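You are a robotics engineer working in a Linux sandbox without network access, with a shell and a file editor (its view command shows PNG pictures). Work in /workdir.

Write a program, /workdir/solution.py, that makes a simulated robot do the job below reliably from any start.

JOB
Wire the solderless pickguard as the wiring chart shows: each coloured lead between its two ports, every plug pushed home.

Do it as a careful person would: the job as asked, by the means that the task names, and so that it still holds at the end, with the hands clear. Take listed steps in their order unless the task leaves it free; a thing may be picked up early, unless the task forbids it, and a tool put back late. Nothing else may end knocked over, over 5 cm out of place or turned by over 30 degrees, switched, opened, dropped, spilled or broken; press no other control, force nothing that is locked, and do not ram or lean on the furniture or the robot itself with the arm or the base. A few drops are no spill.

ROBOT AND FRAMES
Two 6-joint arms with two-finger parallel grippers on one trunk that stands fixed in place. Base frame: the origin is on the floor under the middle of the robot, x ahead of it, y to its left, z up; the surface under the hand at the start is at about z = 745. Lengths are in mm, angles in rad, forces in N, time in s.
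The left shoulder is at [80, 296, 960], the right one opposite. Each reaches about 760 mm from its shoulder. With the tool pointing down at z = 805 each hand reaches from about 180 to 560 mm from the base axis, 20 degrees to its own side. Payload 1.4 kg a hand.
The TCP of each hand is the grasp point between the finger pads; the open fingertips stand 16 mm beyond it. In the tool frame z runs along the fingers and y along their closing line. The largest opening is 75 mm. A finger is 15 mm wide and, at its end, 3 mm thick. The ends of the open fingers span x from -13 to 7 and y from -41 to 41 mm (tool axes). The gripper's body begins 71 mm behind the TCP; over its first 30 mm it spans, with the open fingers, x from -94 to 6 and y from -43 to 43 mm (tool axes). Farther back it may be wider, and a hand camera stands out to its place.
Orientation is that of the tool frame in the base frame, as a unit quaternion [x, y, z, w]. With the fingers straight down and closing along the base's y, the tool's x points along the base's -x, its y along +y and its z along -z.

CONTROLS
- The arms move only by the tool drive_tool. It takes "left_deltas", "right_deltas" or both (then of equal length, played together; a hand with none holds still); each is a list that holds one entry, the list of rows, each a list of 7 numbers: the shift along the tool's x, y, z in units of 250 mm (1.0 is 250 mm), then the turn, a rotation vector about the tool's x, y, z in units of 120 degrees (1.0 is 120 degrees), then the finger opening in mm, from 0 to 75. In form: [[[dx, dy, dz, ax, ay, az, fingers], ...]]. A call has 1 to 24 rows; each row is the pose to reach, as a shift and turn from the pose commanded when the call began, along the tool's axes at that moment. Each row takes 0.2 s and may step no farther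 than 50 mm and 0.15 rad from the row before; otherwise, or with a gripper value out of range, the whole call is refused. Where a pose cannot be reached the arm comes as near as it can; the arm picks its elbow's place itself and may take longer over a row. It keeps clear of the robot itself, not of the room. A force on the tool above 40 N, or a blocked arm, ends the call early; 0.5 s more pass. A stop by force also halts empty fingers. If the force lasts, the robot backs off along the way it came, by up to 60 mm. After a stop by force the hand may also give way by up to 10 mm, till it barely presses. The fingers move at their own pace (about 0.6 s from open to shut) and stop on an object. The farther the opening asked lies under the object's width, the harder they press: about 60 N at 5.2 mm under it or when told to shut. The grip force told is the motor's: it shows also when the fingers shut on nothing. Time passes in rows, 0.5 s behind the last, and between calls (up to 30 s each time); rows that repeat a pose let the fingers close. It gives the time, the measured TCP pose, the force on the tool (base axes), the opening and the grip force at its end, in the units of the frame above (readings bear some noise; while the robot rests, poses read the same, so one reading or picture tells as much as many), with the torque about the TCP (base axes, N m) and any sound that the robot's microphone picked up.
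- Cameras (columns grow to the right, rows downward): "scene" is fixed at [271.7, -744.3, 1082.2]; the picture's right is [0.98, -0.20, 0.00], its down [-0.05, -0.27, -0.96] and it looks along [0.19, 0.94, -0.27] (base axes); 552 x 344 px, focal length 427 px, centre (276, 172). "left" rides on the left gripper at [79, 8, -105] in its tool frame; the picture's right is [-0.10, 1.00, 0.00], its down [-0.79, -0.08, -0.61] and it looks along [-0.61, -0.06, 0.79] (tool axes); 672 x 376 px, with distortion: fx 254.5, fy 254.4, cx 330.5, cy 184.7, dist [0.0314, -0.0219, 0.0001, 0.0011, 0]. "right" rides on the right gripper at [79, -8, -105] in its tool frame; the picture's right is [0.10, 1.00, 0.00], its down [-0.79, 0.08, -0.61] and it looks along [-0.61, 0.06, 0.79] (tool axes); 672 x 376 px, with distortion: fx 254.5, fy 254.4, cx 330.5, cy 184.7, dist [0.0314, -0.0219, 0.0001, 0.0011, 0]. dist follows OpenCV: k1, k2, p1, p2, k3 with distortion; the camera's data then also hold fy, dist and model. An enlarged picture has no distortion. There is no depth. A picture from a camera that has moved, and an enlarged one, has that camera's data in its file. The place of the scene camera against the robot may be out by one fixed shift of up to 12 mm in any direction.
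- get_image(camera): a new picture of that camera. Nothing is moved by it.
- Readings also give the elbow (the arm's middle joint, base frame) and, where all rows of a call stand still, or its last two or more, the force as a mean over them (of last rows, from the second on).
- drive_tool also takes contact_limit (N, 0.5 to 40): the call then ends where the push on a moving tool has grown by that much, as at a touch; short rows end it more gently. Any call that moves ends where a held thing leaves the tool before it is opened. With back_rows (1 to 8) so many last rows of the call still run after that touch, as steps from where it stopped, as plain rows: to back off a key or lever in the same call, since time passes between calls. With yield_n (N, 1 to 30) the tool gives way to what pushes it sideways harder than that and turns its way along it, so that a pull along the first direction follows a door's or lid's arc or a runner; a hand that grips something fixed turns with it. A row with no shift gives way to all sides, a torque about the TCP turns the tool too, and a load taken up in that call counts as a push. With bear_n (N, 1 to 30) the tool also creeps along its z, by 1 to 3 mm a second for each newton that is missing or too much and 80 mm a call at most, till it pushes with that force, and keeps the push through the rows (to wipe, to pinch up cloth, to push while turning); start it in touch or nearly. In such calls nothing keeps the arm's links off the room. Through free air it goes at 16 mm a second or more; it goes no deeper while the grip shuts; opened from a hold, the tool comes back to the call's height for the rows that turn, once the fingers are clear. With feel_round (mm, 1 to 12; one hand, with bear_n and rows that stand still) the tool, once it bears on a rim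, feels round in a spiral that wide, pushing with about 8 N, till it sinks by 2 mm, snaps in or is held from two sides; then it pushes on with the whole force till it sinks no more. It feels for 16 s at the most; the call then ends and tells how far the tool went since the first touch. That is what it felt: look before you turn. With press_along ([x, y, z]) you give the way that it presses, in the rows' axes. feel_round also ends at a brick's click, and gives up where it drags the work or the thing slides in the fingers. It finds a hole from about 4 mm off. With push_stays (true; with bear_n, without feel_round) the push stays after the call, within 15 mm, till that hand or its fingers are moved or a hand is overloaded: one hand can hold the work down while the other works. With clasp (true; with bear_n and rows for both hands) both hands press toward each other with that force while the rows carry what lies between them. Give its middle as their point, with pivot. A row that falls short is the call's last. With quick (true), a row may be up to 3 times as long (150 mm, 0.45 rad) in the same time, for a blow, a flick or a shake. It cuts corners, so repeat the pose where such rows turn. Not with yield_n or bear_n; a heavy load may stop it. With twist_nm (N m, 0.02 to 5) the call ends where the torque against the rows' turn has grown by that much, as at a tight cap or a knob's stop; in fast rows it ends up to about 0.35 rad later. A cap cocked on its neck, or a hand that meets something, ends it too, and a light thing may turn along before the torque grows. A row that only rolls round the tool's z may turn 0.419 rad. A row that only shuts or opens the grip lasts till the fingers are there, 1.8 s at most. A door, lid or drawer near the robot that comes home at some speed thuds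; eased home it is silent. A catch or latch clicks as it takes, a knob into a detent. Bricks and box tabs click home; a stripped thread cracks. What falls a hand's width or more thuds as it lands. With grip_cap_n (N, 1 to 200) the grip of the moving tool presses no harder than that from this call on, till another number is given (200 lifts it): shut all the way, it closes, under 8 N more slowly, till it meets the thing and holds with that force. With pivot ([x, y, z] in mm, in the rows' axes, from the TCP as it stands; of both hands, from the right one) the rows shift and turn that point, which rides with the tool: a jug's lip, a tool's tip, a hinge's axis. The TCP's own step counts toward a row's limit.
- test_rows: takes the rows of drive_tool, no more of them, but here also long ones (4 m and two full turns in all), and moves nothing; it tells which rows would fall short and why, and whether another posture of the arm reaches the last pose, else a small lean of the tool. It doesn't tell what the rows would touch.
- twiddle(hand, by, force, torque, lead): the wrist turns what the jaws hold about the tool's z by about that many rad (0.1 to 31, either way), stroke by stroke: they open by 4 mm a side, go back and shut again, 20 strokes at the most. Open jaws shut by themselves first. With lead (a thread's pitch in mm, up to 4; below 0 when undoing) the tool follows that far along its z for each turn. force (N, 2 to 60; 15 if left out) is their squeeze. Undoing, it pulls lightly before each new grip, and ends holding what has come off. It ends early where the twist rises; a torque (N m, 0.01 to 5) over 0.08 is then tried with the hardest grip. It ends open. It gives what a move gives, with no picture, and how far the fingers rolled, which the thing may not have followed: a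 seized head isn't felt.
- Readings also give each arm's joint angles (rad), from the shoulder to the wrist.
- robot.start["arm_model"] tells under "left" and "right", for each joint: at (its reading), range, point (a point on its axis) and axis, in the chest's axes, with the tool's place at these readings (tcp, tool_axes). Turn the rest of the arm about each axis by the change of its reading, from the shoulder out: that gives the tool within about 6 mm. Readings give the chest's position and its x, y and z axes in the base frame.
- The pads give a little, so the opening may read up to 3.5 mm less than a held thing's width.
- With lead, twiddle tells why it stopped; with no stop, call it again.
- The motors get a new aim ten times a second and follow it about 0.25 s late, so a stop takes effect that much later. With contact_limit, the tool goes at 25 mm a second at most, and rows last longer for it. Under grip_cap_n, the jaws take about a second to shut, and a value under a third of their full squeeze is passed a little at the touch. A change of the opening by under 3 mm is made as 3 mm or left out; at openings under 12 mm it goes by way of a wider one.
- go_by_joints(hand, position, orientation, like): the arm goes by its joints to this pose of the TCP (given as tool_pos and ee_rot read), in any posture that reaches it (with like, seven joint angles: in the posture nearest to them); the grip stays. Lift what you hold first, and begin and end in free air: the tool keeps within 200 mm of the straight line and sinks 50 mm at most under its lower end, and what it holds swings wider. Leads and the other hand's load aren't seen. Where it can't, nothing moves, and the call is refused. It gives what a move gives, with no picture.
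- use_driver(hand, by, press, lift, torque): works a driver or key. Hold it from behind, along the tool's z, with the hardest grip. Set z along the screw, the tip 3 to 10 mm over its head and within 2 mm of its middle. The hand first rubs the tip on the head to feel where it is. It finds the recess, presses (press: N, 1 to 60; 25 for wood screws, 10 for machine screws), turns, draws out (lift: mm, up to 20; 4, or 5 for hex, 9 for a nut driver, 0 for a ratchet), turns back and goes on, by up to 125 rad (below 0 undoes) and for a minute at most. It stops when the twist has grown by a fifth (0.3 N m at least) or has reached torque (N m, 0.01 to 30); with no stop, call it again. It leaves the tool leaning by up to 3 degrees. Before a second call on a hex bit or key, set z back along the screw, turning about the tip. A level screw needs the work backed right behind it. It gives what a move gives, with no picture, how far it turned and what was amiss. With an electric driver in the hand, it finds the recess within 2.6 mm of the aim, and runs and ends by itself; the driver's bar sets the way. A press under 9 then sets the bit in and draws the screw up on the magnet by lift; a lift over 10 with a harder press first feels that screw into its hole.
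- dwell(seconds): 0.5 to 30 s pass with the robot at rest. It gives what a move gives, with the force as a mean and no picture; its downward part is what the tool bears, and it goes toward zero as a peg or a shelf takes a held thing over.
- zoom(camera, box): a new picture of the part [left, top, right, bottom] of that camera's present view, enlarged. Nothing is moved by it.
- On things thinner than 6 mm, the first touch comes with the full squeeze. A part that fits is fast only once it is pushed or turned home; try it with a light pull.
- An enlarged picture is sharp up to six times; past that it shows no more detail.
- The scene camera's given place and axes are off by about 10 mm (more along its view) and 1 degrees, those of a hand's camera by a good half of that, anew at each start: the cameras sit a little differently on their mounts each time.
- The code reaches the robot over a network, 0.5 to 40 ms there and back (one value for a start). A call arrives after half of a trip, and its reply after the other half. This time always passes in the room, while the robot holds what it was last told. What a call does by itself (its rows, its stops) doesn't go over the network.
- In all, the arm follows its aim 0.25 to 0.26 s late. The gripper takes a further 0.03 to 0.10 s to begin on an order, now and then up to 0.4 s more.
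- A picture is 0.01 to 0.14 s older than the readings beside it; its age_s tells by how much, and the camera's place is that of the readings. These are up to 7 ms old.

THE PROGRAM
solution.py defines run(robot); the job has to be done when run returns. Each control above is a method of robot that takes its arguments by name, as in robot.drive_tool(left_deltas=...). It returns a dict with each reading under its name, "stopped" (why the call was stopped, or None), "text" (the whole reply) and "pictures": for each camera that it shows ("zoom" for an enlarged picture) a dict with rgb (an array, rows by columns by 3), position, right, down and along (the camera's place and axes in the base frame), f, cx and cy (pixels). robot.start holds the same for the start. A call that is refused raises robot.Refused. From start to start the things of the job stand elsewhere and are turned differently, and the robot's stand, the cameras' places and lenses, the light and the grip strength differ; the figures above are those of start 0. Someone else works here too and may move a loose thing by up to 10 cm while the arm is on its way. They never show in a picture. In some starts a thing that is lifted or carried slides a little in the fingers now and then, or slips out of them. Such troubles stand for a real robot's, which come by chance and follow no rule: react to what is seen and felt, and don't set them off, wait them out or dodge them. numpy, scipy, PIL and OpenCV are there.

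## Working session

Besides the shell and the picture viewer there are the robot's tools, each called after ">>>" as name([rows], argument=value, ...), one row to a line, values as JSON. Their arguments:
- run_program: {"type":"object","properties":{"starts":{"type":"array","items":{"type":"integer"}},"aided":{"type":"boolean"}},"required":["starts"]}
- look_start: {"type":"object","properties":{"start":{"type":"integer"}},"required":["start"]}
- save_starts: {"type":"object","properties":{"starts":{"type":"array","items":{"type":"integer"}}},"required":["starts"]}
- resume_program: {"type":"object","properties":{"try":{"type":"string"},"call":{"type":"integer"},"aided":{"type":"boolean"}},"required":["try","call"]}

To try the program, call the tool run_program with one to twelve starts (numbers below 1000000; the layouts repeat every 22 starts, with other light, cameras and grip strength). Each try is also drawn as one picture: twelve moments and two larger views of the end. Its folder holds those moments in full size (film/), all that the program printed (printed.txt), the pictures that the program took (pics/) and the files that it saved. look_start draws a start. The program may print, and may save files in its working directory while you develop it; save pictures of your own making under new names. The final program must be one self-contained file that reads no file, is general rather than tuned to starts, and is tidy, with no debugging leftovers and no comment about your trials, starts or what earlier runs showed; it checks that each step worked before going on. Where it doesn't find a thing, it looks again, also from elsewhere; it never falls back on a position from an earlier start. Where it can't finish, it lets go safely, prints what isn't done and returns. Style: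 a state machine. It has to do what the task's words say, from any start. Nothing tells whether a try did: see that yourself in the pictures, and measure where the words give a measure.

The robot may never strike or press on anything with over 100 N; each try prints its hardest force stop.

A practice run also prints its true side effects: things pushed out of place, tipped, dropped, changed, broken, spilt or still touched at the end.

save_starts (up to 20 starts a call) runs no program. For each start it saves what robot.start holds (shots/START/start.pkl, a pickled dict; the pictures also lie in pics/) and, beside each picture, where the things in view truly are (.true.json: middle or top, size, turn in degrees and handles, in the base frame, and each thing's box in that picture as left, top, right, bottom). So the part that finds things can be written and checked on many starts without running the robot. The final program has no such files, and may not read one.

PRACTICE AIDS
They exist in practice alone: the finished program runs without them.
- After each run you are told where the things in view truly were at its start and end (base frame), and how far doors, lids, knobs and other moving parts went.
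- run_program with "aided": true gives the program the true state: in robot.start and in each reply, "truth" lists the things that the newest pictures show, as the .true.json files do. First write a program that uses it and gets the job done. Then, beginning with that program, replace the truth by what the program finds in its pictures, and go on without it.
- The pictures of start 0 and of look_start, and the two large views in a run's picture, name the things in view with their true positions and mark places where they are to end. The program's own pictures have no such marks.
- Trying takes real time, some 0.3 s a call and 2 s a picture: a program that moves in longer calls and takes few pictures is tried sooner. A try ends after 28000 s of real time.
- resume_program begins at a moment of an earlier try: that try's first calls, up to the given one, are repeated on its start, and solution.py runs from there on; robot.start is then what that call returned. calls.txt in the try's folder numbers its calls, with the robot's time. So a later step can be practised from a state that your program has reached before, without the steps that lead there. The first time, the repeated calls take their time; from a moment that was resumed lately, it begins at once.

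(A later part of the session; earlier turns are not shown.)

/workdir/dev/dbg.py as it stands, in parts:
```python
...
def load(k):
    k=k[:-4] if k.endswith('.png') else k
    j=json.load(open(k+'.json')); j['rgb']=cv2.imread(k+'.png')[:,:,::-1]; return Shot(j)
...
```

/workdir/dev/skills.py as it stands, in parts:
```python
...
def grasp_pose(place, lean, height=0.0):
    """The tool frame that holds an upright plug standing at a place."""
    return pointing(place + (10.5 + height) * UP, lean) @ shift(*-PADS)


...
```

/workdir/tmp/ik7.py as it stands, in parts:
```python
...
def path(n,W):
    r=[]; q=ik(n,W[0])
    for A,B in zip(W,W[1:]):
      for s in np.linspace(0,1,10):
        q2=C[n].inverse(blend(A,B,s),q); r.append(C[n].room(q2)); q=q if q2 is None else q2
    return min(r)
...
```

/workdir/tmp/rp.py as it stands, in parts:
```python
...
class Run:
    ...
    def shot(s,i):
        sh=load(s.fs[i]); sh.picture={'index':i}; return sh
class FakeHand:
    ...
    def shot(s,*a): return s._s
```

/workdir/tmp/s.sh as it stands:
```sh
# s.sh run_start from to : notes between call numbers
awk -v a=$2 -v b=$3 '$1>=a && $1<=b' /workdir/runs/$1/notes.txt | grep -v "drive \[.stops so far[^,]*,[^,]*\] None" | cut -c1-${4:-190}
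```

View /workdir/tmp/m.png

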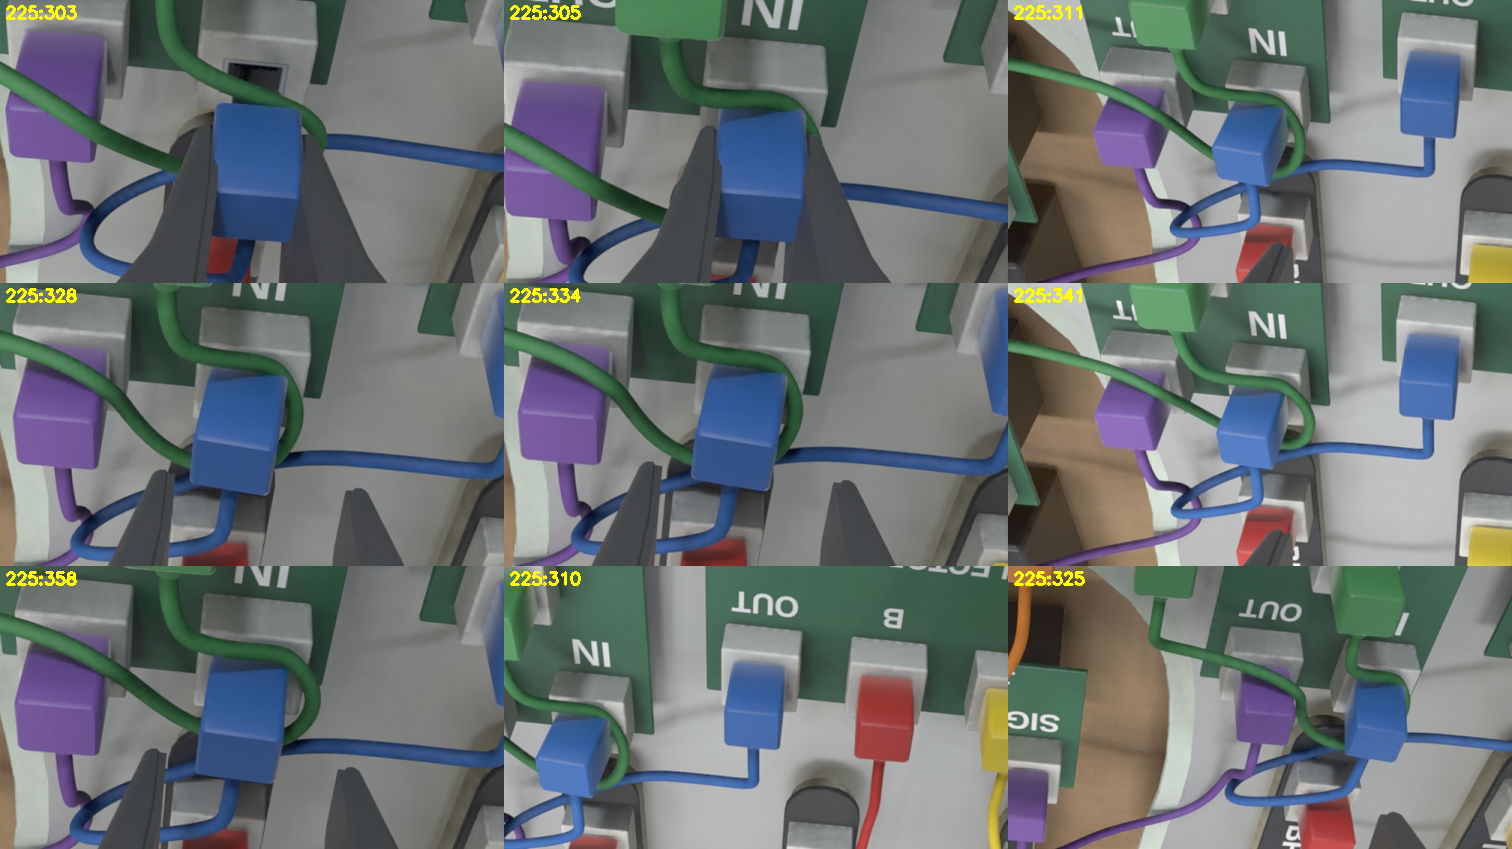

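```bash
cd /workdir; grep -n -E "===== (SEAT|WALK|TAKE|LOWER)|carry" runs/039_start225/notes.txt | cut -c1-150; cat dev/model.py | sed -n 1,80p
```

```text
14:11 t7.4 ===== TAKE orange ['VOLUME TONE', 'JACK SIG'] real 12 cpu 1
28:36 t51.7 ===== LOWER orange ['VOLUME TONE', 'JACK SIG'] real 103 cpu 15
33:42 t60.0 ===== SEAT orange ['VOLUME TONE', 'JACK SIG'] real 118 cpu 16
34:42 t60.0 r      carry tilt=0 stops=0 of=0
46:57 t77.8 ===== SEAT orange ['VOLUME TONE', 'JACK SIG'] real 147 cpu 17
48:59 t80.8 l      carry tilt=0 stops=0 of=0
65:80 t105.9 ===== WALK orange ['VOLUME TONE', 'JACK SIG'] real 185 cpu 18
73:92 t119.1 ===== SEAT orange ['VOLUME TONE', 'TREBLE OUT'] real 201 cpu 19
75:93 t119.1 r      carry tilt=0 stops=7 of=7
88:108 t143.1 ===== WALK orange ['VOLUME TONE', 'TREBLE OUT'] real 236 cpu 20
96:119 t151.7 ===== SEAT orange ['VOLUME TONE', 'BASS'] real 249 cpu 21
98:120 t151.7 r      carry tilt=0 stops=7 of=7
111:136 t179.3 ===== TAKE black ['VOLUME TONE', 'JACK SIG'] real 289 cpu 22
125:160 t217.4 ===== LOWER black ['VOLUME TONE', 'JACK SIG'] real 347 cpu 32
130:166 t225.8 ===== SEAT black ['VOLUME TONE', 'JACK SIG'] real 364 cpu 33
131:166 t225.8 r      carry tilt=0 stops=0 of=0
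143:181 t243.7 ===== SEAT black ['VOLUME TONE', 'JACK SIG'] real 391 cpu 34
145:183 t246.7 l      carry tilt=0 stops=0 of=0
158:200 t269.6 ===== WALK black ['VOLUME TONE', 'JACK SIG'] real 425 cpu 35
167:214 t285.1 ===== SEAT black ['VOLUME TONE', 'BRIDGE'] real 447 cpu 36
169:215 t285.1 r      carry tilt=0 stops=7 of=7
182:231 t310.4 ===== WALK black ['VOLUME TONE', 'BRIDGE'] real 486 cpu 37
190:242 t318.6 ===== SEAT black ['VOLUME TONE', 'BATTERY'] real 502 cpu 38
192:243 t318.6 r      carry tilt=0 stops=7 of=7
205:259 t342.8 ===== WALK black ['VOLUME TONE', 'BATTERY'] real 538 cpu 39
215:274 t355.4 ===== SEAT black ['VOLUME TONE', 'JACK 9V'] real 557 cpu 40
217:275 t355.4 r      carry tilt=0 stops=7 of=7
230:292 t385.8 ===== TAKE purple ['VOLUME TONE', 'JACK SIG'] real 606 cpu 41
243:314 t421.1 ===== LOWER purple ['VOLUME TONE', 'JACK SIG'] real 658 cpu 50
248:320 t429.1 ===== SEAT purple ['VOLUME TONE', 'JACK SIG'] real 675 cpu 51
249:320 t429.1 r      carry tilt=0 stops=0 of=0
261:335 t446.4 ===== SEAT purple ['VOLUME TONE', 'JACK SIG'] real 706 cpu 51
263:337 t449.3 l      carry tilt=0 stops=0 of=0
278:355 t473.4 ===== WALK purple ['VOLUME TONE', 'JACK SIG'] real 748 cpu 52
286:367 t486.7 ===== SEAT purple ['VOLUME TONE', 'VOLUME OUT'] real 767 cpu 53
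288:368 t486.7 r      carry tilt=0 stops=7 of=7
301:384 t510.6 ===== TAKE green ['SELECTOR OUT', 'TREBLE IN'] real 805 cpu 54
315:408 t550.6 ===== LOWER green ['SELECTOR OUT', 'TREBLE IN'] real 877 cpu 66
320:414 t559.1 ===== SEAT green ['SELECTOR OUT', 'TREBLE IN'] real 897 cpu 67
321:414 t559.1 r      carry tilt=0 stops=0 of=0
333:428 t575.3 ===== SEAT green ['SELECTOR OUT', 'TREBLE IN'] real 925 cpu 68
335:430 t578.0 l      carry tilt=0 stops=0 of=0
348:447 t600.3 ===== WALK green ['SELECTOR OUT', 'TREBLE IN'] real 965 cpu 69
356:459 t613.3 ===== SEAT green ['SELECTOR OUT', 'VOLUME TONE'] real 982 cpu 70
358:460 t613.3 r      carry tilt=0 stops=7 of=7
383:487 t640.1 ===== TAKE white ['SELECTOR N', 'NECK'] real 1034 cpu 72
397:512 t684.0 ===== LOWER white ['SELECTOR N', 'NECK'] real 1104 cpu 86
402:518 t692.4 ===== SEAT white ['SELECTOR N', 'NECK'] real 1123 cpu 86
403:518 t692.4 r      carry tilt=0 stops=0 of=0
415:534 t711.4 ===== SEAT white ['SELECTOR N', 'NECK'] real 1153 cpu 87
417:536 t714.8 l      carry tilt=0 stops=0 of=0
430:552 t736.9 ===== TAKE yellow ['SELECTOR M', 'MIDDLE'] real 1192 cpu 88
444:576 t777.6 ===== LOWER yellow ['SELECTOR M', 'MIDDLE'] real 1258 cpu 101
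449:582 t786.1 ===== SEAT yellow ['SELECTOR M', 'MIDDLE'] real 1276 cpu 102
450:582 t786.1 r      carry tilt=0 stops=0 of=0
462:597 t804.2 ===== SEAT yellow ['SELECTOR M', 'MIDDLE'] real 1308 cpu 103
464:599 t807.1 l      carry tilt=0 stops=0 of=0
477:615 t828.8 ===== TAKE red ['SELECTOR B', 'BRIDGE'] real 1348 cpu 104
492:641 t871.8 ===== LOWER red ['SELECTOR B', 'BRIDGE'] real 1417 cpu 117
497:647 t880.4 ===== SEAT red ['SELECTOR B', 'BRIDGE'] real 1436 cpu 117
498:647 t880.4 r      carry tilt=0 stops=0 of=0
510:662 t898.3 ===== SEAT red ['SELECTOR B', 'BRIDGE'] real 1467 cpu 118
512:664 t901.3 l      carry tilt=0 stops=0 of=0
525:680 t922.5 ===== TAKE blue ['SELECTOR OUT', 'VOLUME IN'] real 1504 cpu 120
539:704 t961.9 ===== LOWER blue ['SELECTOR OUT', 'VOLUME IN'] real 1568 cpu 131
544:710 t970.9 ===== SEAT blue ['SELECTOR OUT', 'VOLUME IN'] real 1590 cpu 131
545:710 t970.9 l      carry tilt=0 stops=0 of=0
557:726 t990.9 ===== SEAT blue ['SELECTOR OUT', 'VOLUME IN'] real 1627 cpu 132
559:728 t994.6 r      carry tilt=0 stops=0 of=0
from geo import *

# ---------------------------------------------------------------------------
# The parts, in mm. The board's frame has its origin on the bench top, midway
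# between the two racks, with x along the racked leads and z up.
# ---------------------------------------------------------------------------

PORTS = {
    "SELECTOR N": (-37, 99), "SELECTOR M": (-37, 71), "SELECTOR B": (-37, 43), "SELECTOR OUT": (-37, 15),
    "NECK": (20, 90), "MIDDLE": (20, 32), "BRIDGE": (20, -26),
    "VOLUME IN": (-20, -24), "VOLUME OUT": (-20, -52), "VOLUME TONE": (-53, -38),
    "TREBLE IN": (-57, -81), "TREBLE OUT": (-57, -109), "BASS": (-101, -123),
    "JACK SIG": (22, -106), "JACK 9V": (22, -134), "BATTERY": (64, -120),
}
CHART = {
    "white": ("NECK", "SELECTOR N"), "yellow": ("MIDDLE", "SELECTOR M"), "red": ("BRIDGE", "SELECTOR B"),
    "blue": ("SELECTOR OUT", "VOLUME IN"), "green": ("VOLUME TONE", "TREBLE IN"), "orange": ("TREBLE OUT", "BASS"),
    "purple": ("VOLUME OUT", "JACK SIG"), "black": ("BATTERY", "JACK 9V"),
}
COLOURS = {
    "white": (0.93, 0.93, 0.97), "yellow": (0.99, 0.82, 0.19), "red": (0.69, 0.19, 0.17), "blue": (0.22, 0.36, 0.68),
    "green": (0.26, 0.47, 0.25), "orange": (0.93, 0.49, 0.17), "purple": (0.43, 0.26, 0.53),
    "black": (0.22, 0.18, 0.17), "wood": (0.74, 0.57, 0.41),
}
CIRCUIT_BOARDS = [(-68, -26, 2, 112), (-79, -11, -65, -11), (-86, -46, -121, -69), (-120, -90, -140, -106),
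                  (-9, 33, -147, -93)]
RACK_ROWS, RACK_ENDS = (205, 243, 281, 319, -205, -243, -281, -319), (-80, 80)
PORT_TOP, DECK, RACK_TOP, BASE_TOP = 57.1, 46.65, 14.0, 10.0
RACK_HOLES = {f"rack {x:+d} {y:+d}": (x, y) for y in RACK_ROWS for x in RACK_ENDS}
HOLES = {**{name: np.array([*xy, PORT_TOP]) for name, xy in PORTS.items()},
         **{name: np.array([*xy, RACK_TOP]) for name, xy in RACK_HOLES.items()}}

# A plug's frame lies under its body, with x toward the cord and the nose down.
NOSE, BODY, CORD = 7.0, 17.0, 147.5
BOOT, MIDDLE = np.array([7.5, 0.0, 12.0]), np.array([0.0, 0.0, 8.5])
STRAIGHT = unit(np.array([1.0, 0.0, 0.17]))

DARK, LIGHT, ANY = (0.33, 0.33, 0.33), (-0.33, -0.33, -0.33), (0.0, 0.0, 0.0)
GREEN, WHITE, WOOD = (1.0, -0.4, 0.0), (-0.7, 0.3, -0.3), (-0.6, 0.0, 1.2)
UP = np.array([0.0, 0.0, 1.0])


class Edges:
    """Points along edges. One shows where the eye is before its face `front` and behind its face `back`.

    `out` points away from the part, `round` is the edge's radius, and `colour` weighs the change of
    red, green and blue on the way out.
    """

    FIELDS = ("point", "along", "out", "front", "back", "round", "colour")

    def __init__(self, *arrays):
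        for name, array in zip(self.FIELDS, arrays):
            setattr(self, name, np.asarray(array, float))

    def __len__(self):
        return len(self.point)

    def __getitem__(self, which):
        return Edges(*(getattr(self, name)[which] for name in self.FIELDS))

    @classmethod
    def join(cls, parts):
        return cls(*(np.concatenate([getattr(part, name) for part in parts]) for name in cls.FIELDS))

    @classmethod
    def line(cls, a, b, out, colour, step, front=None, back=None, radius=0.0):
        a, b = np.array(a, float), np.array(b, float)
        n = max(1, round(np.linalg.norm(b - a) / step))
        points = a + (np.arange(n)[:, None] + 0.5) / n * (b - a)
        same = (unit(b - a), out, np.zeros(3) if front is None else front, np.zeros(3) if back is None else back)
        return cls(points, *(np.tile(v, (n, 1)) for v in same), np.full(n, radius), np.tile(colour, (n, 1)))

    @classmethod
    def rim(cls, x0, x1, y0, y1, z, colour, step, margin, side=0):
        """A level rectangle: all of it (side 0), or where its walls are hidden (1) or seen (-1)."""
        parts = []
        for a, b, out in (((x0, y0 + margin), (x0, y1 - margin), (-1, 0, 0)), ((x1, y0 + margin), (x1, y1 - margin), (1, 0, 0)),
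                          ((x0 + margin, y0), (x1 - margin, y0), (0, -1, 0)), ((x0 + margin, y1), (x1 - margin, y1), (0, 1, 0))):
            parts.append(cls.line((*a, z), (*b, z), out, colour, step, UP, side * np.array(out)))
```

```bash
cd /workdir/tmp; cat rp.py; ls /workdir/runs | sed 's/_start.*//' | sort | uniq -c | tail -18; df -h /workdir | tail -1
```

```text
# replay helpers
import sys,glob,pickle,time; sys.path.insert(0,'/workdir/dev')
from devlog import *
from dbg import load
def skip(d):
    n=int(open(d+'/notes.txt').readline().split()[0]); return int(n>0 and 'zoom' in open(d+'/calls.txt').read().split('\n')[n-1])
class Run:
    def __init__(s,r):
        s.dir=(glob.glob(f'/workdir/runs/{r}')+glob.glob(f'/workdir/runs/{r}*'))[0]; s.fs=sorted(glob.glob(s.dir+'/pics/*_zoom.png'),key=lambda f:int(f.split('/')[-1].split('_')[0]))
        s.ev=pickle.load(open(s.dir+'/log.pkl','rb'))
        s.fs=s.fs[skip(s.dir):]
    def shot(s,i):
        sh=load(s.fs[i]); sh.picture={'index':i}; return sh
class FakeHand:
    mask=Hand.mask
    def __init__(s,e,shot):
        s.mount,s.width,s.name,s.read,s._s=e['mount'],e['width'],e['hand'],e['read'],shot; s.bench=Bench(); s.bench.note=s.note; s.close=shot
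    def note(s,kind,hand=None,**k): s.noted=k
    def shot(s,*a): return s._s
      1 020
      1 021
      1 022
      4 023
     12 024
      1 026
      2 027
      1 028
     12 030
     12 031
     12 032
      4 033
      1 034
      1 035
     12 036
      8 037
     12 038
     12 039
/dev/vda        252G   12G   70G  15% /
```

```bash
cd /workdir/tmp; cat > gv.py <<'EOF'
import os
from rp import *
L={0:(420,45),2:(420,45),6:(420,45),8:(420,45),1:(470,-5),9:(470,-5),11:(470,-5),3:(470,45),7:(470,45),10:(470,45),12:(470,45),4:(470,-105),5:(420,-105),21:(420,-105),13:(370,45),16:(370,45),18:(370,45),20:(370,45),14:(470,-55),15:(370,-55),17:(370,-5),19:(420,95)}
ims=[]
col,port=sys.argv[1],sys.argv[2]
for run in sys.argv[3:]:
    for d in sorted(glob.glob(f'/workdir/runs/{run}_start*')):
        if not os.path.exists(d+'/log.pkl'): continue
        R=Run(os.path.basename(d)); st=int(d.split('start')[1])
        ev=[e for e in R.ev if e['kind']=='standing' and e['plug'][0]==col and e['plug'][2]==port and e['pose'][2,3]>150]
        if not ev: continue
        s=R.shot(ev[-1]['pics'][0]); im=cv2.resize(s.rgb[:,:,::-1],(336,189),interpolation=cv2.INTER_AREA); im=(255*(im/255.)**.7).astype(np.uint8)[:,:300].copy()
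        cv2.putText(im,f'{run}:{st} {L[st%22]} {ev[-1]["frame"][2,3]:.1f}',(3,14),0,.45,(0,255,255),2); ims.append((L[st%22][::-1],im))
ims=[im for _,im in sorted(ims,key=lambda a:a[0])]
cols=6
while len(ims)%cols: ims.append(ims[0]*0)
cv2.imwrite('/workdir/tmp/m.png',np.vstack([np.hstack(ims[k:k+cols]) for k in range(0,len(ims),cols)]))
EOF
python gv.py blue "VOLUME IN" 036 037 038 039
```

```text
(no output)
```

View /workdir/tmp/m.png

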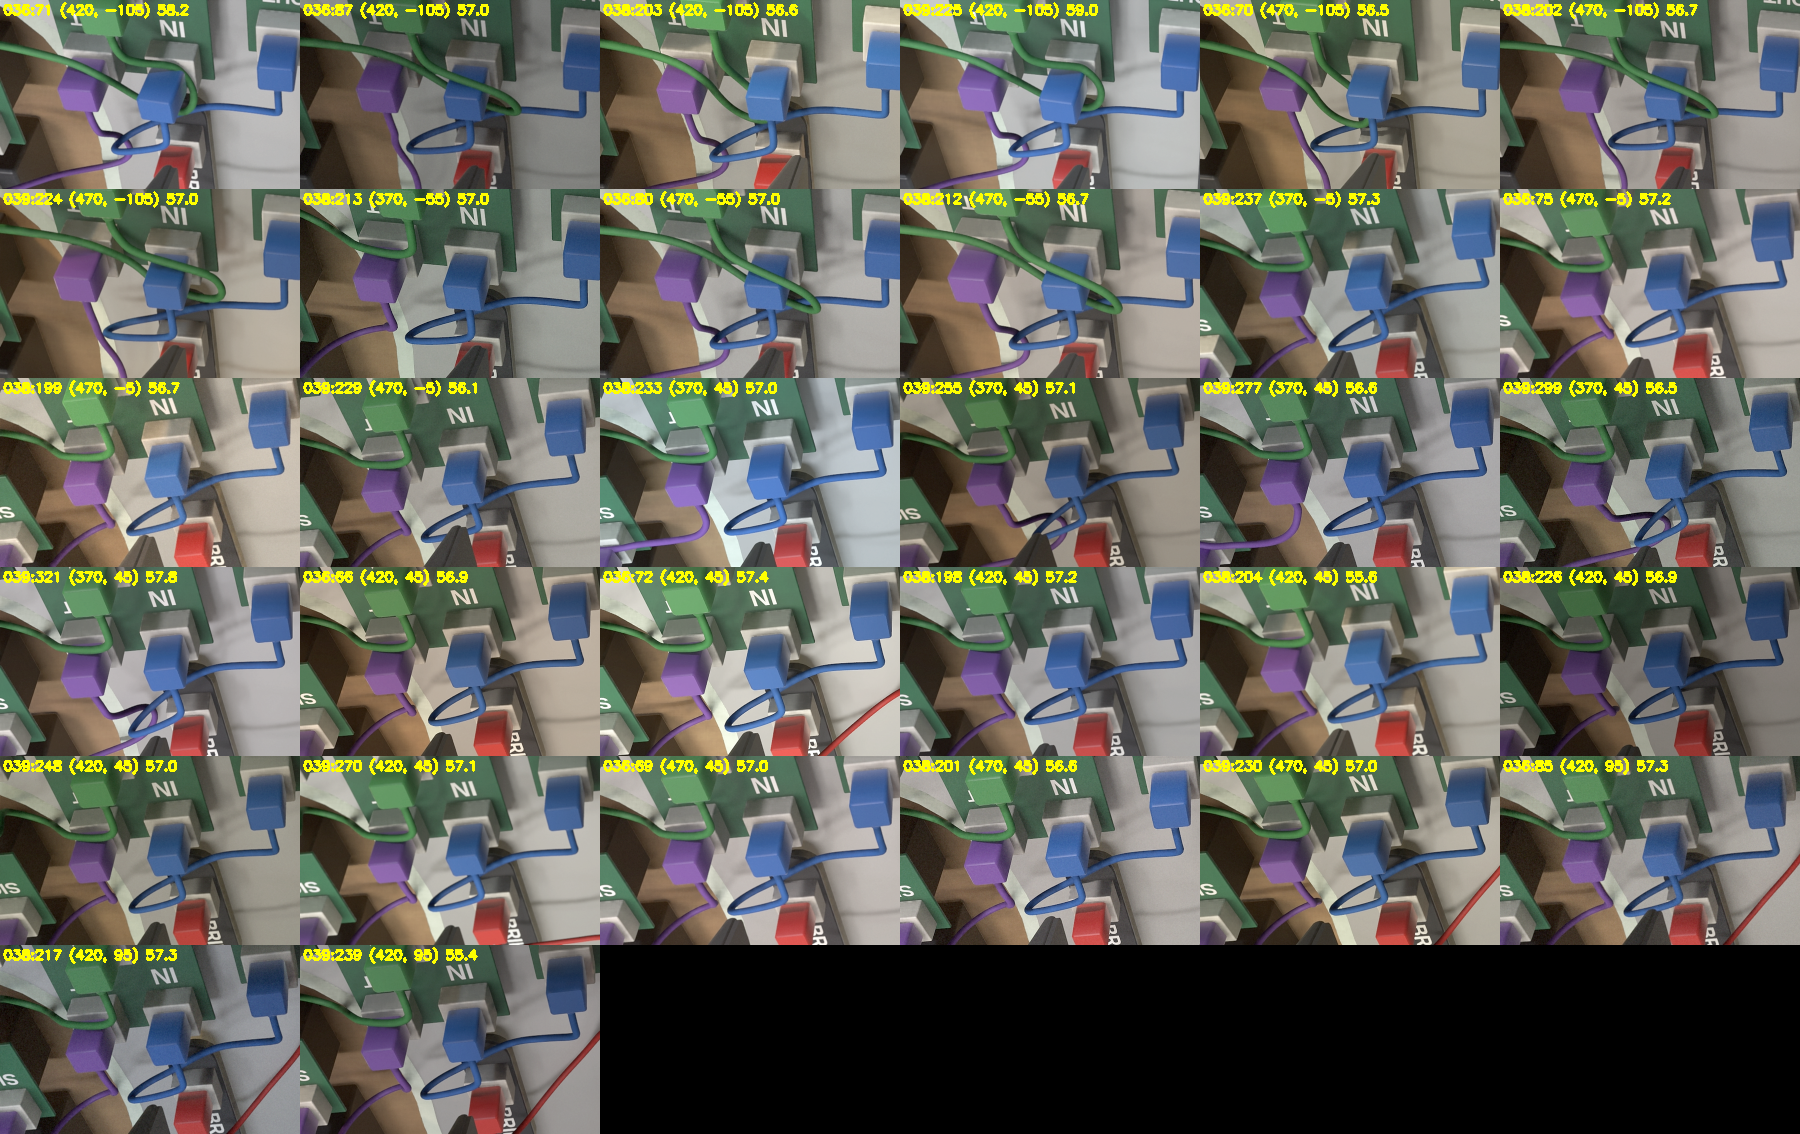

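```bash
cd /workdir/tmp; cat > hz.py <<'EOF'
import os
from rp import *
for run in sys.argv[1:]:
    for d in sorted(glob.glob(f'/workdir/runs/{run}_start*')):
        if not os.path.exists(d+'/log.pkl'): continue
        ev=pickle.load(open(d+'/log.pkl','rb'))
        for e in ev:
            if e['kind']=='standing' and e['plug'][2] in PORTS:
                F=e['frame']; tilt=np.degrees(np.linalg.norm(F[:2,2]))
                if F[2,3]>57.75 or tilt>2.2: print(os.path.basename(d),e['n'],e['plug'],'far' if e['pose'][2,3]>150 else 'near','z %.1f tilt %.1f share %.2f'%(F[2,3],tilt,e['share']),e['count'],e['pics'])
EOF
python hz.py 036 037 038 039; cat pl2.py
```

```text
036_start70 292 ('black', 1, 'BRIDGE') near z 56.9 tilt 3.6 share 0.43 179 [121]
036_start70 379 ('black', 1, 'BRIDGE') near z 57.6 tilt 3.4 share 0.52 179 [157]
036_start70 526 ('purple', 1, 'BRIDGE') near z 57.0 tilt 2.8 share 0.41 179 [217]
036_start70 979 ('red', 1, 'BRIDGE') far z 59.5 tilt 0.0 share 0.62 24 [413]
036_start71 277 ('black', 1, 'BRIDGE') near z 58.0 tilt 3.6 share 0.48 179 [119]
036_start71 405 ('purple', 1, 'VOLUME TONE') near z 57.8 tilt 0.3 share 0.78 162 [171]
036_start71 823 ('blue', 1, 'VOLUME IN') far z 58.2 tilt 4.0 share 0.73 179 [349]
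036_start71 837 ('green', 1, 'VOLUME TONE') far z 57.9 tilt 1.7 share 0.37 179 [361]
036_start71 844 ('blue', 1, 'VOLUME IN') near z 55.3 tilt 4.0 share 0.46 162 [366]
036_start75 401 ('green', 1, 'VOLUME TONE') far z 57.5 tilt 2.8 share 0.18 179 [172]
036_start80 812 ('red', 1, 'BRIDGE') near z 57.5 tilt 4.1 share 0.40 179 [354]
036_start85 681 ('green', 1, 'VOLUME TONE') far z 57.2 tilt 2.6 share 0.27 179 [286]
036_start87 984 ('green', 1, 'VOLUME TONE') far z 57.8 tilt 0.0 share 0.28 179 [423]
036_start94 287 ('white', 1, 'NECK') far z 60.3 tilt 0.1 share 0.30 151 [112]
036_start94 295 ('white', 1, 'NECK') near z 58.4 tilt 0.2 share 0.34 179 [118]
038_start199 628 ('yellow', 1, 'SELECTOR M') far z 58.6 tilt 0.4 share 0.83 179 [258]
038_start199 629 ('yellow', 1, 'MIDDLE') far z 58.6 tilt 0.3 share 0.91 179 [259]
038_start199 630 ('blue', 1, 'SELECTOR OUT') far z 58.8 tilt 0.3 share 0.95 179 [260]
038_start199 631 ('blue', 1, 'VOLUME IN') far z 58.9 tilt 0.2 share 0.93 179 [261]
038_start199 632 ('white', 1, 'NECK') far z 58.8 tilt 0.9 share 0.62 179 [262]
038_start199 633 ('white', 1, 'SELECTOR N') far z 58.5 tilt 0.6 share 0.66 179 [263]
038_start199 634 ('red', 1, 'SELECTOR B') far z 58.7 tilt 0.2 share 0.83 179 [264]
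038_start199 635 ('red', 1, 'BRIDGE') far z 58.8 tilt 0.3 share 0.91 179 [265]
038_start199 642 ('orange', 1, 'TREBLE OUT') far z 58.0 tilt 0.5 share 0.69 179 [269]
038_start199 692 ('red', 1, 'BRIDGE') near z 57.8 tilt 0.6 share 0.65 162 [299]
038_start199 697 ('orange', 1, 'TREBLE OUT') near z 58.2 tilt 0.5 share 0.82 179 [302]
038_start202 699 ('green', 1, 'TREBLE IN') far z 58.4 tilt 0.4 share 0.68 179 [293]
038_start202 700 ('green', 1, 'VOLUME TONE') far z 58.8 tilt 0.0 share 0.43 179 [294]
038_start202 701 ('purple', 1, 'JACK SIG') far z 58.2 tilt 0.1 share 0.84 179 [295]
038_start202 702 ('purple', 1, 'VOLUME OUT') far z 58.4 tilt 0.2 share 0.79 179 [296]
038_start203 112 ('orange', 1, 'JACK SIG') near z 58.3 tilt 0.0 share 0.60 179 [47]
038_start203 236 ('black', 1, 'JACK SIG') near z 57.8 tilt 0.0 share 0.56 179 [97]
038_start212 772 ('red', 1, 'BRIDGE') far z 59.6 tilt 0.1 share 0.68 28 [327]
038_start212 789 ('red', 1, 'BRIDGE') near z 57.1 tilt 2.8 share 0.37 179 [340]
038_start233 677 ('purple', 1, 'JACK SIG') far z 59.3 tilt 1.1 share 0.78 179 [272]
039_start224 292 ('black', 1, 'BRIDGE') near z 56.6 tilt 3.7 share 0.42 179 [122]
039_start224 385 ('black', 1, 'BRIDGE') near z 56.8 tilt 4.9 share 0.39 179 [161]
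039_start224 970 ('red', 1, 'BRIDGE') far z 60.7 tilt 0.3 share 0.33 24 [408]
039_start225 751 ('blue', 1, 'VOLUME IN') far z 58.6 tilt 5.7 share 0.80 179 [311]
039_start225 772 ('blue', 1, 'VOLUME IN') near z 58.6 tilt 3.0 share 0.40 179 [328]
039_start225 782 ('blue', 1, 'VOLUME IN') near z 60.8 tilt 6.0 share 0.49 179 [334]
039_start225 799 ('blue', 1, 'VOLUME IN') far z 59.0 tilt 2.6 share 0.82 179 [341]
039_start225 820 ('blue', 1, 'VOLUME IN') near z 56.1 tilt 2.6 share 0.36 162 [358]
039_start229 696 ('green', 1, 'VOLUME TONE') near z 58.1 tilt 3.1 share 0.39 179 [298]
039_start229 714 ('yellow', 1, 'SELECTOR M') far z 60.6 tilt 3.1 share 0.55 179 [304]
039_start229 716 ('blue', 1, 'SELECTOR OUT') far z 60.3 tilt 0.3 share 0.95 179 [306]
039_start229 718 ('white', 1, 'NECK') far z 59.7 tilt 0.1 share 0.72 179 [308]
039_start229 719 ('white', 1, 'SELECTOR N') far z 59.9 tilt 0.3 share 0.65 179 [309]
039_start229 732 ('green', 1, 'VOLUME TONE') far z 57.3 tilt 2.2 share 0.21 179 [319]
039_start230 287 ('red', 1, 'VOLUME OUT') near z 58.3 tilt 0.2 share 0.70 179 [117]
039_start230 318 ('yellow', 1, 'SELECTOR M') far z 57.9 tilt 0.3 share 0.72 179 [130]
039_start230 321 ('red', 1, 'SELECTOR B') far z 57.8 tilt 0.3 share 0.87 179 [133]
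039_start230 322 ('red', 1, 'BRIDGE') far z 57.8 tilt 0.2 share 0.85 179 [134]
039_start230 332 ('red', 1, 'SELECTOR B') near z 57.8 tilt 0.3 share 0.72 179 [140]
039_start248 333 ('yellow', 1, 'MIDDLE') far z 58.5 tilt 0.0 share 0.42 179 [116]
039_start248 686 ('yellow', 1, 'MIDDLE') far z 58.2 tilt 0.1 share 0.34 179 [259]
039_start248 703 ('green', 1, 'VOLUME TONE') far z 57.2 tilt 2.3 share 0.23 179 [273]
039_start270 702 ('green', 1, 'VOLUME TONE') far z 57.5 tilt 2.6 share 0.17 179 [274]
039_start277 656 ('green', 1, 'VOLUME TONE') far z 57.2 tilt 2.4 share 0.22 179 [267]
039_start277 657 ('purple', 1, 'JACK SIG') far z 58.4 tilt 3.9 share 0.37 179 [268]
039_start277 670 ('purple', 1, 'JACK SIG') near z 60.5 tilt 5.5 share 0.35 179 [275]
039_start277 673 ('purple', 1, 'JACK SIG') near z 59.7 tilt 8.6 share 0.68 162 [277]
039_start277 676 ('purple', 1, 'JACK SIG') near z 59.6 tilt 9.0 share 0.65 162 [279]
039_start277 710 ('green', 1, 'VOLUME TONE') far z 59.7 tilt 0.5 share 0.22 179 [298]
039_start321 650 ('blue', 1, 'SELECTOR OUT') far z 58.2 tilt 0.0 share 0.80 179 [249]
039_start321 651 ('blue', 1, 'VOLUME IN') far z 57.8 tilt 0.3 share 0.88 179 [250]
039_start321 654 ('red', 1, 'SELECTOR B') far z 57.9 tilt 0.1 share 0.65 162 [253]
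039_start321 655 ('red', 1, 'BRIDGE') far z 58.0 tilt 0.1 share 0.80 149 [254]
import sys,pickle,time; sys.path.insert(0,'/workdir/dev')
import plan
from machine import *
class Rb: start=pickle.load(open('shots/0/start.pkl','rb'))
for x,y in [(x+float(sys.argv[1]),y+float(sys.argv[2])*np.sign(y-10)) for x,y in ((420,45),(470,-5),(470,45),(470,-105),(420,-105),(370,45),(470,-55),(370,-55),(370,-5),(420,95))]:
    b=Bench(); b.base=inv(shift(x,y,739)); b.hands=[Hand(Rb,n,b) for n in('left','right')]
    P=Planner(b); o=P.order(); print(x,y,[round(h.room(pointing((-45,190*h.side,220),5)),2) for h in b.hands],[round(P.nearest_hand(np.array([-75,yy,51]))[1].room(pointing((-75,yy,170),15)),2) for yy in(40,-90)],'look',[[round(h.room(pointing((a,c*h.side,z),12)),2) for a,c,z in PLUG_LOOKOUTS] for h in b.hands])
    taken=frozenset();out=[]
    for col in o:
        s=col+' '
        p=P.first_ports(col,taken,*map(P.ports_for,b.hands))
        s+='/'.join(f'{a}@{P.lean[h,a]}' for h,a in zip(b.hands,p))
        final=set(p)==set(CHART[col]); k=max((0,1),key=lambda i:(in_line(p[1-i],p[i]),(b.hands[i].side==outward(col))!=final)); h2=b.hands[1-k]
        for sw in np.radians((0,20,40)):
            rm=[h2.room(shift(*(HOLES[p[k]]+(-APART*np.sin(sw),APART*h2.side*np.cos(sw),z)))@turn('x',-t*h2.side)@inv(upright_hold(P.lean[h2,p[1-k]]))) for z,t in((80,26),(50,32))]
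            if min(rm)>.08: break
        rm+=[b.hands[k].room(shift(*(HOLES[p[k]]+75*UP))@turn('x',12*h2.side)@inv(upright_hold(P.lean[b.hands[k],p[k]])))]
        if min(rm)<0.05 or sw: s+=f' [WAIT {np.degrees(sw):.0f} {np.round(rm,2)}]'
        while set(p)!=set(CHART[col]):
            n=P.walks(CHART[col],taken)[p][1]; k=int(n[0]==p[0]); _,l,h=P.mover(p[k],n[k]); W=lifted_way(col,HOLES[p[k]],n[k],p[1-k]); T=next((t for t in(0,10,20,30) if all(h.room(shift(*w)@turn('y',-t)@inv(upright_hold(l)))>.12 for w in W)),'NO'); s+=f' [{p[k]}>{n[k]} {h.name[0]}{l}+{T}'+' X'*int(crosses(HOLES[p[k]],HOLES[n[k]],HOLES[p[1-k]]))+' IL'*int(in_line(p[1-k],n[k]))+']'; p=n
        out.append(s); taken|=set(CHART[col])
    print('    ','\n     '.join(x for x in out if '[' in x or 'NONE' in x))
```

```bash
cd /workdir; tmp/s.sh 039_start277 640 740 200; cd tmp; RUN=039 GAMMA=.7 python mo.py 3 0.75 1 277:268,275,277,279,281,299
```

```text
640 t996.3 l     standing ('blue', 1, 'SELECTOR OUT') [-37.02  13.51  57.29] up [-0.06 -0.22] yaw 0 share 0.74 179 [254]
641 t996.3 l     standing ('blue', 1, 'VOLUME IN') [-20.05 -25.47  57.41] up [-0.09 -0.15] yaw 1 share 0.75 179 [255]
642 t996.3 l     standing ('white', 1, 'SELECTOR N') [-37.    97.9   56.51] up [0.03 0.68] yaw -0 share 0.52 179 [256]
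643 t996.3 l     standing ('white', 1, 'NECK') [19.98 88.86 57.02] up [0.32 0.28] yaw 1 share 0.64 179 [257]
644 t996.3 l     standing ('red', 1, 'SELECTOR B') [-37.02  41.78  57.71] up [ 0.  -0.1] yaw 1 share 0.66 179 [258]
645 t996.3 l     standing ('red', 1, 'BRIDGE') [ 19.98 -27.44  57.55] up [-0.1  -0.19] yaw 0 share 0.72 179 [259]
648 t1002.8 r   fix [-77.94 -89.52 168.69] jump [-0.37 -0.02  0.28] 0.2 deg share 0.81 1770 [260] w 75.1
650 t1003.6 r   fix [-76.15 -89.54 169.47] jump [ 0.41 -0.55  0.06] 0.2 deg share 0.82 1771 [261] w 75.1
651 t1003.6 r     standing ('orange', 1, 'BASS') [-101.04 -122.96   55.56] up [ 0.32 -0.32] yaw 1 share 0.72 179 [262]
652 t1003.6 r     standing ('orange', 1, 'TREBLE OUT') [ -57.01 -109.19   57.12] up [-0.01 -0.24] yaw -1 share 0.78 179 [263]
653 t1003.6 r     standing ('black', 1, 'JACK 9V') [  21.94 -133.9    55.8 ] up [ 0.09 -0.38] yaw 1 share 0.65 179 [264]
654 t1003.6 r     standing ('black', 1, 'BATTERY') [  63.81 -120.55   56.43] up [-0.05  1.02] yaw -2 share 0.54 179 [265]
655 t1003.6 r     standing ('green', 1, 'TREBLE IN') [-57.05 -80.96  56.73] up [-0.06  0.15] yaw 2 share 0.70 179 [266]
656 t1003.6 r     standing ('green', 1, 'VOLUME TONE') [-52.93 -38.2   57.24] up [-0.15  2.39] yaw 1 share 0.22 179 [267]
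657 t1003.6 r     standing ('purple', 1, 'JACK SIG') [  21.99 -107.6    58.41] up [-0.   -3.85] yaw 0 share 0.37 179 [268]
658 t1003.6 r     standing ('purple', 1, 'VOLUME OUT') [-20.02 -52.16  56.73] up [-0.03 -0.1 ] yaw 1 share 0.64 179 [269]
661 t1010.2 l   fix [-53.62 -35.78 139.45] jump [-0.48 -0.31 -0.14] 0.2 deg share 0.82 1552 [270] w 24.1
664 t1011.3 l   fix [-54.25 -36.73  99.76] jump [ 0.11  0.22 -0.13] 0.2 deg share 0.77 1465 [271, 272] w 24.1
664 t1011.3 l     standing ('green', 1, 'VOLUME TONE') [-53.01 -38.06  56.6 ] up [-0.17 -0.36] yaw 0 share 0.63 179 [272]
667 t1017.4 r   fix [  19.97 -106.27  139.06] jump [ 0.83 -0.68  0.19] 0.2 deg share 0.81 1088 [273] w 23.8
670 t1018.5 r   fix [  21.8  -105.32   99.77] jump [-0.75  0.86  0.36] 0.2 deg share 0.72 1137 [274, 275] w 23.8
670 t1018.5 r     standing ('purple', 1, 'JACK SIG') [  22.12 -108.     60.47] up [-0.13 -5.49] yaw -6 share 0.35 179 [275]
673 t1019.5 r   fix [  16.37 -109.11  110.84] jump [ 1.15 -1.65 -1.02] 0.3 deg share 0.74 1248 [276, 277] w 23.8
673 t1019.5 r     standing ('purple', 1, 'JACK SIG') [  22.53 -107.16   59.73] up [-0.27 -8.65] yaw -4 share 0.68 162 [277]
673 t1019.5 ===== CHOOSE None ['SELECTOR OUT', 'VOLUME IN'] real 1770 cpu 204
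673 t1019.5 ===== PRESS purple ['SELECTOR OUT', 'VOLUME IN'] real 1770 cpu 204
676 t1020.5 r   fix [  20.36 -105.64  100.76] jump [-0.26  0.41  0.71] 0.1 deg share 0.73 1151 [278, 279] w 23.8
676 t1020.5 r     standing ('purple', 1, 'JACK SIG') [  22.5  -107.06   59.6 ] up [-0.31 -9.03] yaw -4 share 0.65 162 [279]
678 t1022.9 r   fix [  19.62 -106.05   80.68] jump [-1.08  1.37 -0.42] 0.3 deg share 0.77 937 [280] w 23.8
683 t1028.9 r      push depth=23.0 force=22.5 snapped=True
686 t1032.6 ===== CHOOSE purple ['SELECTOR OUT', 'VOLUME IN'] real 1786 cpu 205
686 t1032.6 ===== CHECK None ['SELECTOR OUT', 'VOLUME IN'] real 1786 cpu 205
689 t1037.9 l   fix [-77.43  39.99 170.91] jump [-0.38 -0.46 -0.08] 0.2 deg share 0.82 1715 [281] w 75.1
691 t1038.8 l   fix [-75.37  39.4  171.22] jump [0.15 0.42 0.22] 0.1 deg share 0.82 1721 [282] w 75.1
692 t1038.8 l     standing ('yellow', 1, 'SELECTOR M') [-37.    70.85  56.77] up [-0.01  0.62] yaw 0 share 0.74 179 [283]
693 t1038.8 l     standing ('yellow', 1, 'MIDDLE') [19.95 32.16 56.51] up [-0.04 -0.41] yaw 1 share 0.80 179 [284]
694 t1038.8 l     standing ('blue', 1, 'SELECTOR OUT') [-37.01  14.96  56.74] up [-0.06 -0.12] yaw 0 share 0.78 179 [285]
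695 t1038.8 l     standing ('blue', 1, 'VOLUME IN') [-20.02 -24.04  56.61] up [-0.08 -0.  ] yaw 1 share 0.67 179 [286]
696 t1038.8 l     standing ('white', 1, 'SELECTOR N') [-37.    99.16  56.17] up [0.15 0.87] yaw 0 share 0.55 179 [287]
697 t1038.8 l     standing ('white', 1, 'NECK') [19.99 90.12 56.49] up [0.32 0.48] yaw 0 share 0.68 179 [288]
698 t1038.8 l     standing ('red', 1, 'SELECTOR B') [-37.    43.04  57.25] up [-0.01  0.23] yaw 0 share 0.73 162 [289]
699 t1038.8 l     standing ('red', 1, 'BRIDGE') [ 20.   -26.07  56.82] up [-0.06  0.  ] yaw 0 share 0.70 179 [290]
702 t1045.2 r   fix [-76.66 -87.47 169.9 ] jump [-0.52 -0.05  0.4 ] 0.2 deg share 0.83 1750 [291] w 74.8
704 t1046.1 r   fix [-75.53 -87.56 170.33] jump [-0.18  0.26  0.01] 0.1 deg share 0.84 1753 [292] w 74.8
705 t1046.1 r     standing ('orange', 1, 'BASS') [-101.01 -123.03   57.31] up [-0.09  0.31] yaw 1 share 0.62 179 [293]
706 t1046.1 r     standing ('orange', 1, 'TREBLE OUT') [ -57.   -109.14   57.16] up [-0.02 -0.33] yaw -1 share 0.76 179 [294]
707 t1046.1 r     standing ('black', 1, 'JACK 9V') [  21.96 -133.9    55.8 ] up [ 0.08 -0.32] yaw 1 share 0.58 179 [295]
708 t1046.1 r     standing ('black', 1, 'BATTERY') [  63.88 -120.41   56.37] up [-0.07  0.27] yaw -1 share 0.46 179 [296]
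709 t1046.1 r     standing ('green', 1, 'TREBLE IN') [-57.09 -80.86  56.75] up [-0.06 -0.3 ] yaw 2 share 0.63 179 [297]
710 t1046.1 r     standing ('green', 1, 'VOLUME TONE') [-52.94 -38.08  59.72] up [0.02 0.53] yaw -0 share 0.22 179 [298]
711 t1046.1 r     standing ('purple', 1, 'JACK SIG') [  22.   -105.99   57.18] up [ 0.   -0.05] yaw -0 share 0.78 179 [299]
712 t1046.1 r     standing ('purple', 1, 'VOLUME OUT') [-20.02 -52.17  56.77] up [-0.03 -0.02] yaw 1 share 0.68 179 [300]
715 t1052.7 l   fix [-54.69 -38.91 139.36] jump [-0.06 -0.28 -0.11] 0.1 deg share 0.83 1537 [301] w 24.1
718 t1053.8 l   fix [-54.24 -36.02  98.8 ] jump [ 0.15  0.36 -0.04] 0.2 deg share 0.77 1485 [302, 303] w 24.1
718 t1053.8 l     standing ('green', 1, 'VOLUME TONE') [-53.02 -38.06  56.85] up [-0.15 -0.45] yaw 1 share 0.64 179 [303]
718 t1053.8 ===== CHOOSE None ['SELECTOR OUT', 'VOLUME IN'] real 1821 cpu 208
718 t1053.8 ===== FINISH None ['SELECTOR OUT', 'VOLUME IN'] real 1821 cpu 208
722 t1061.1 END real 1826 cpu 208
```

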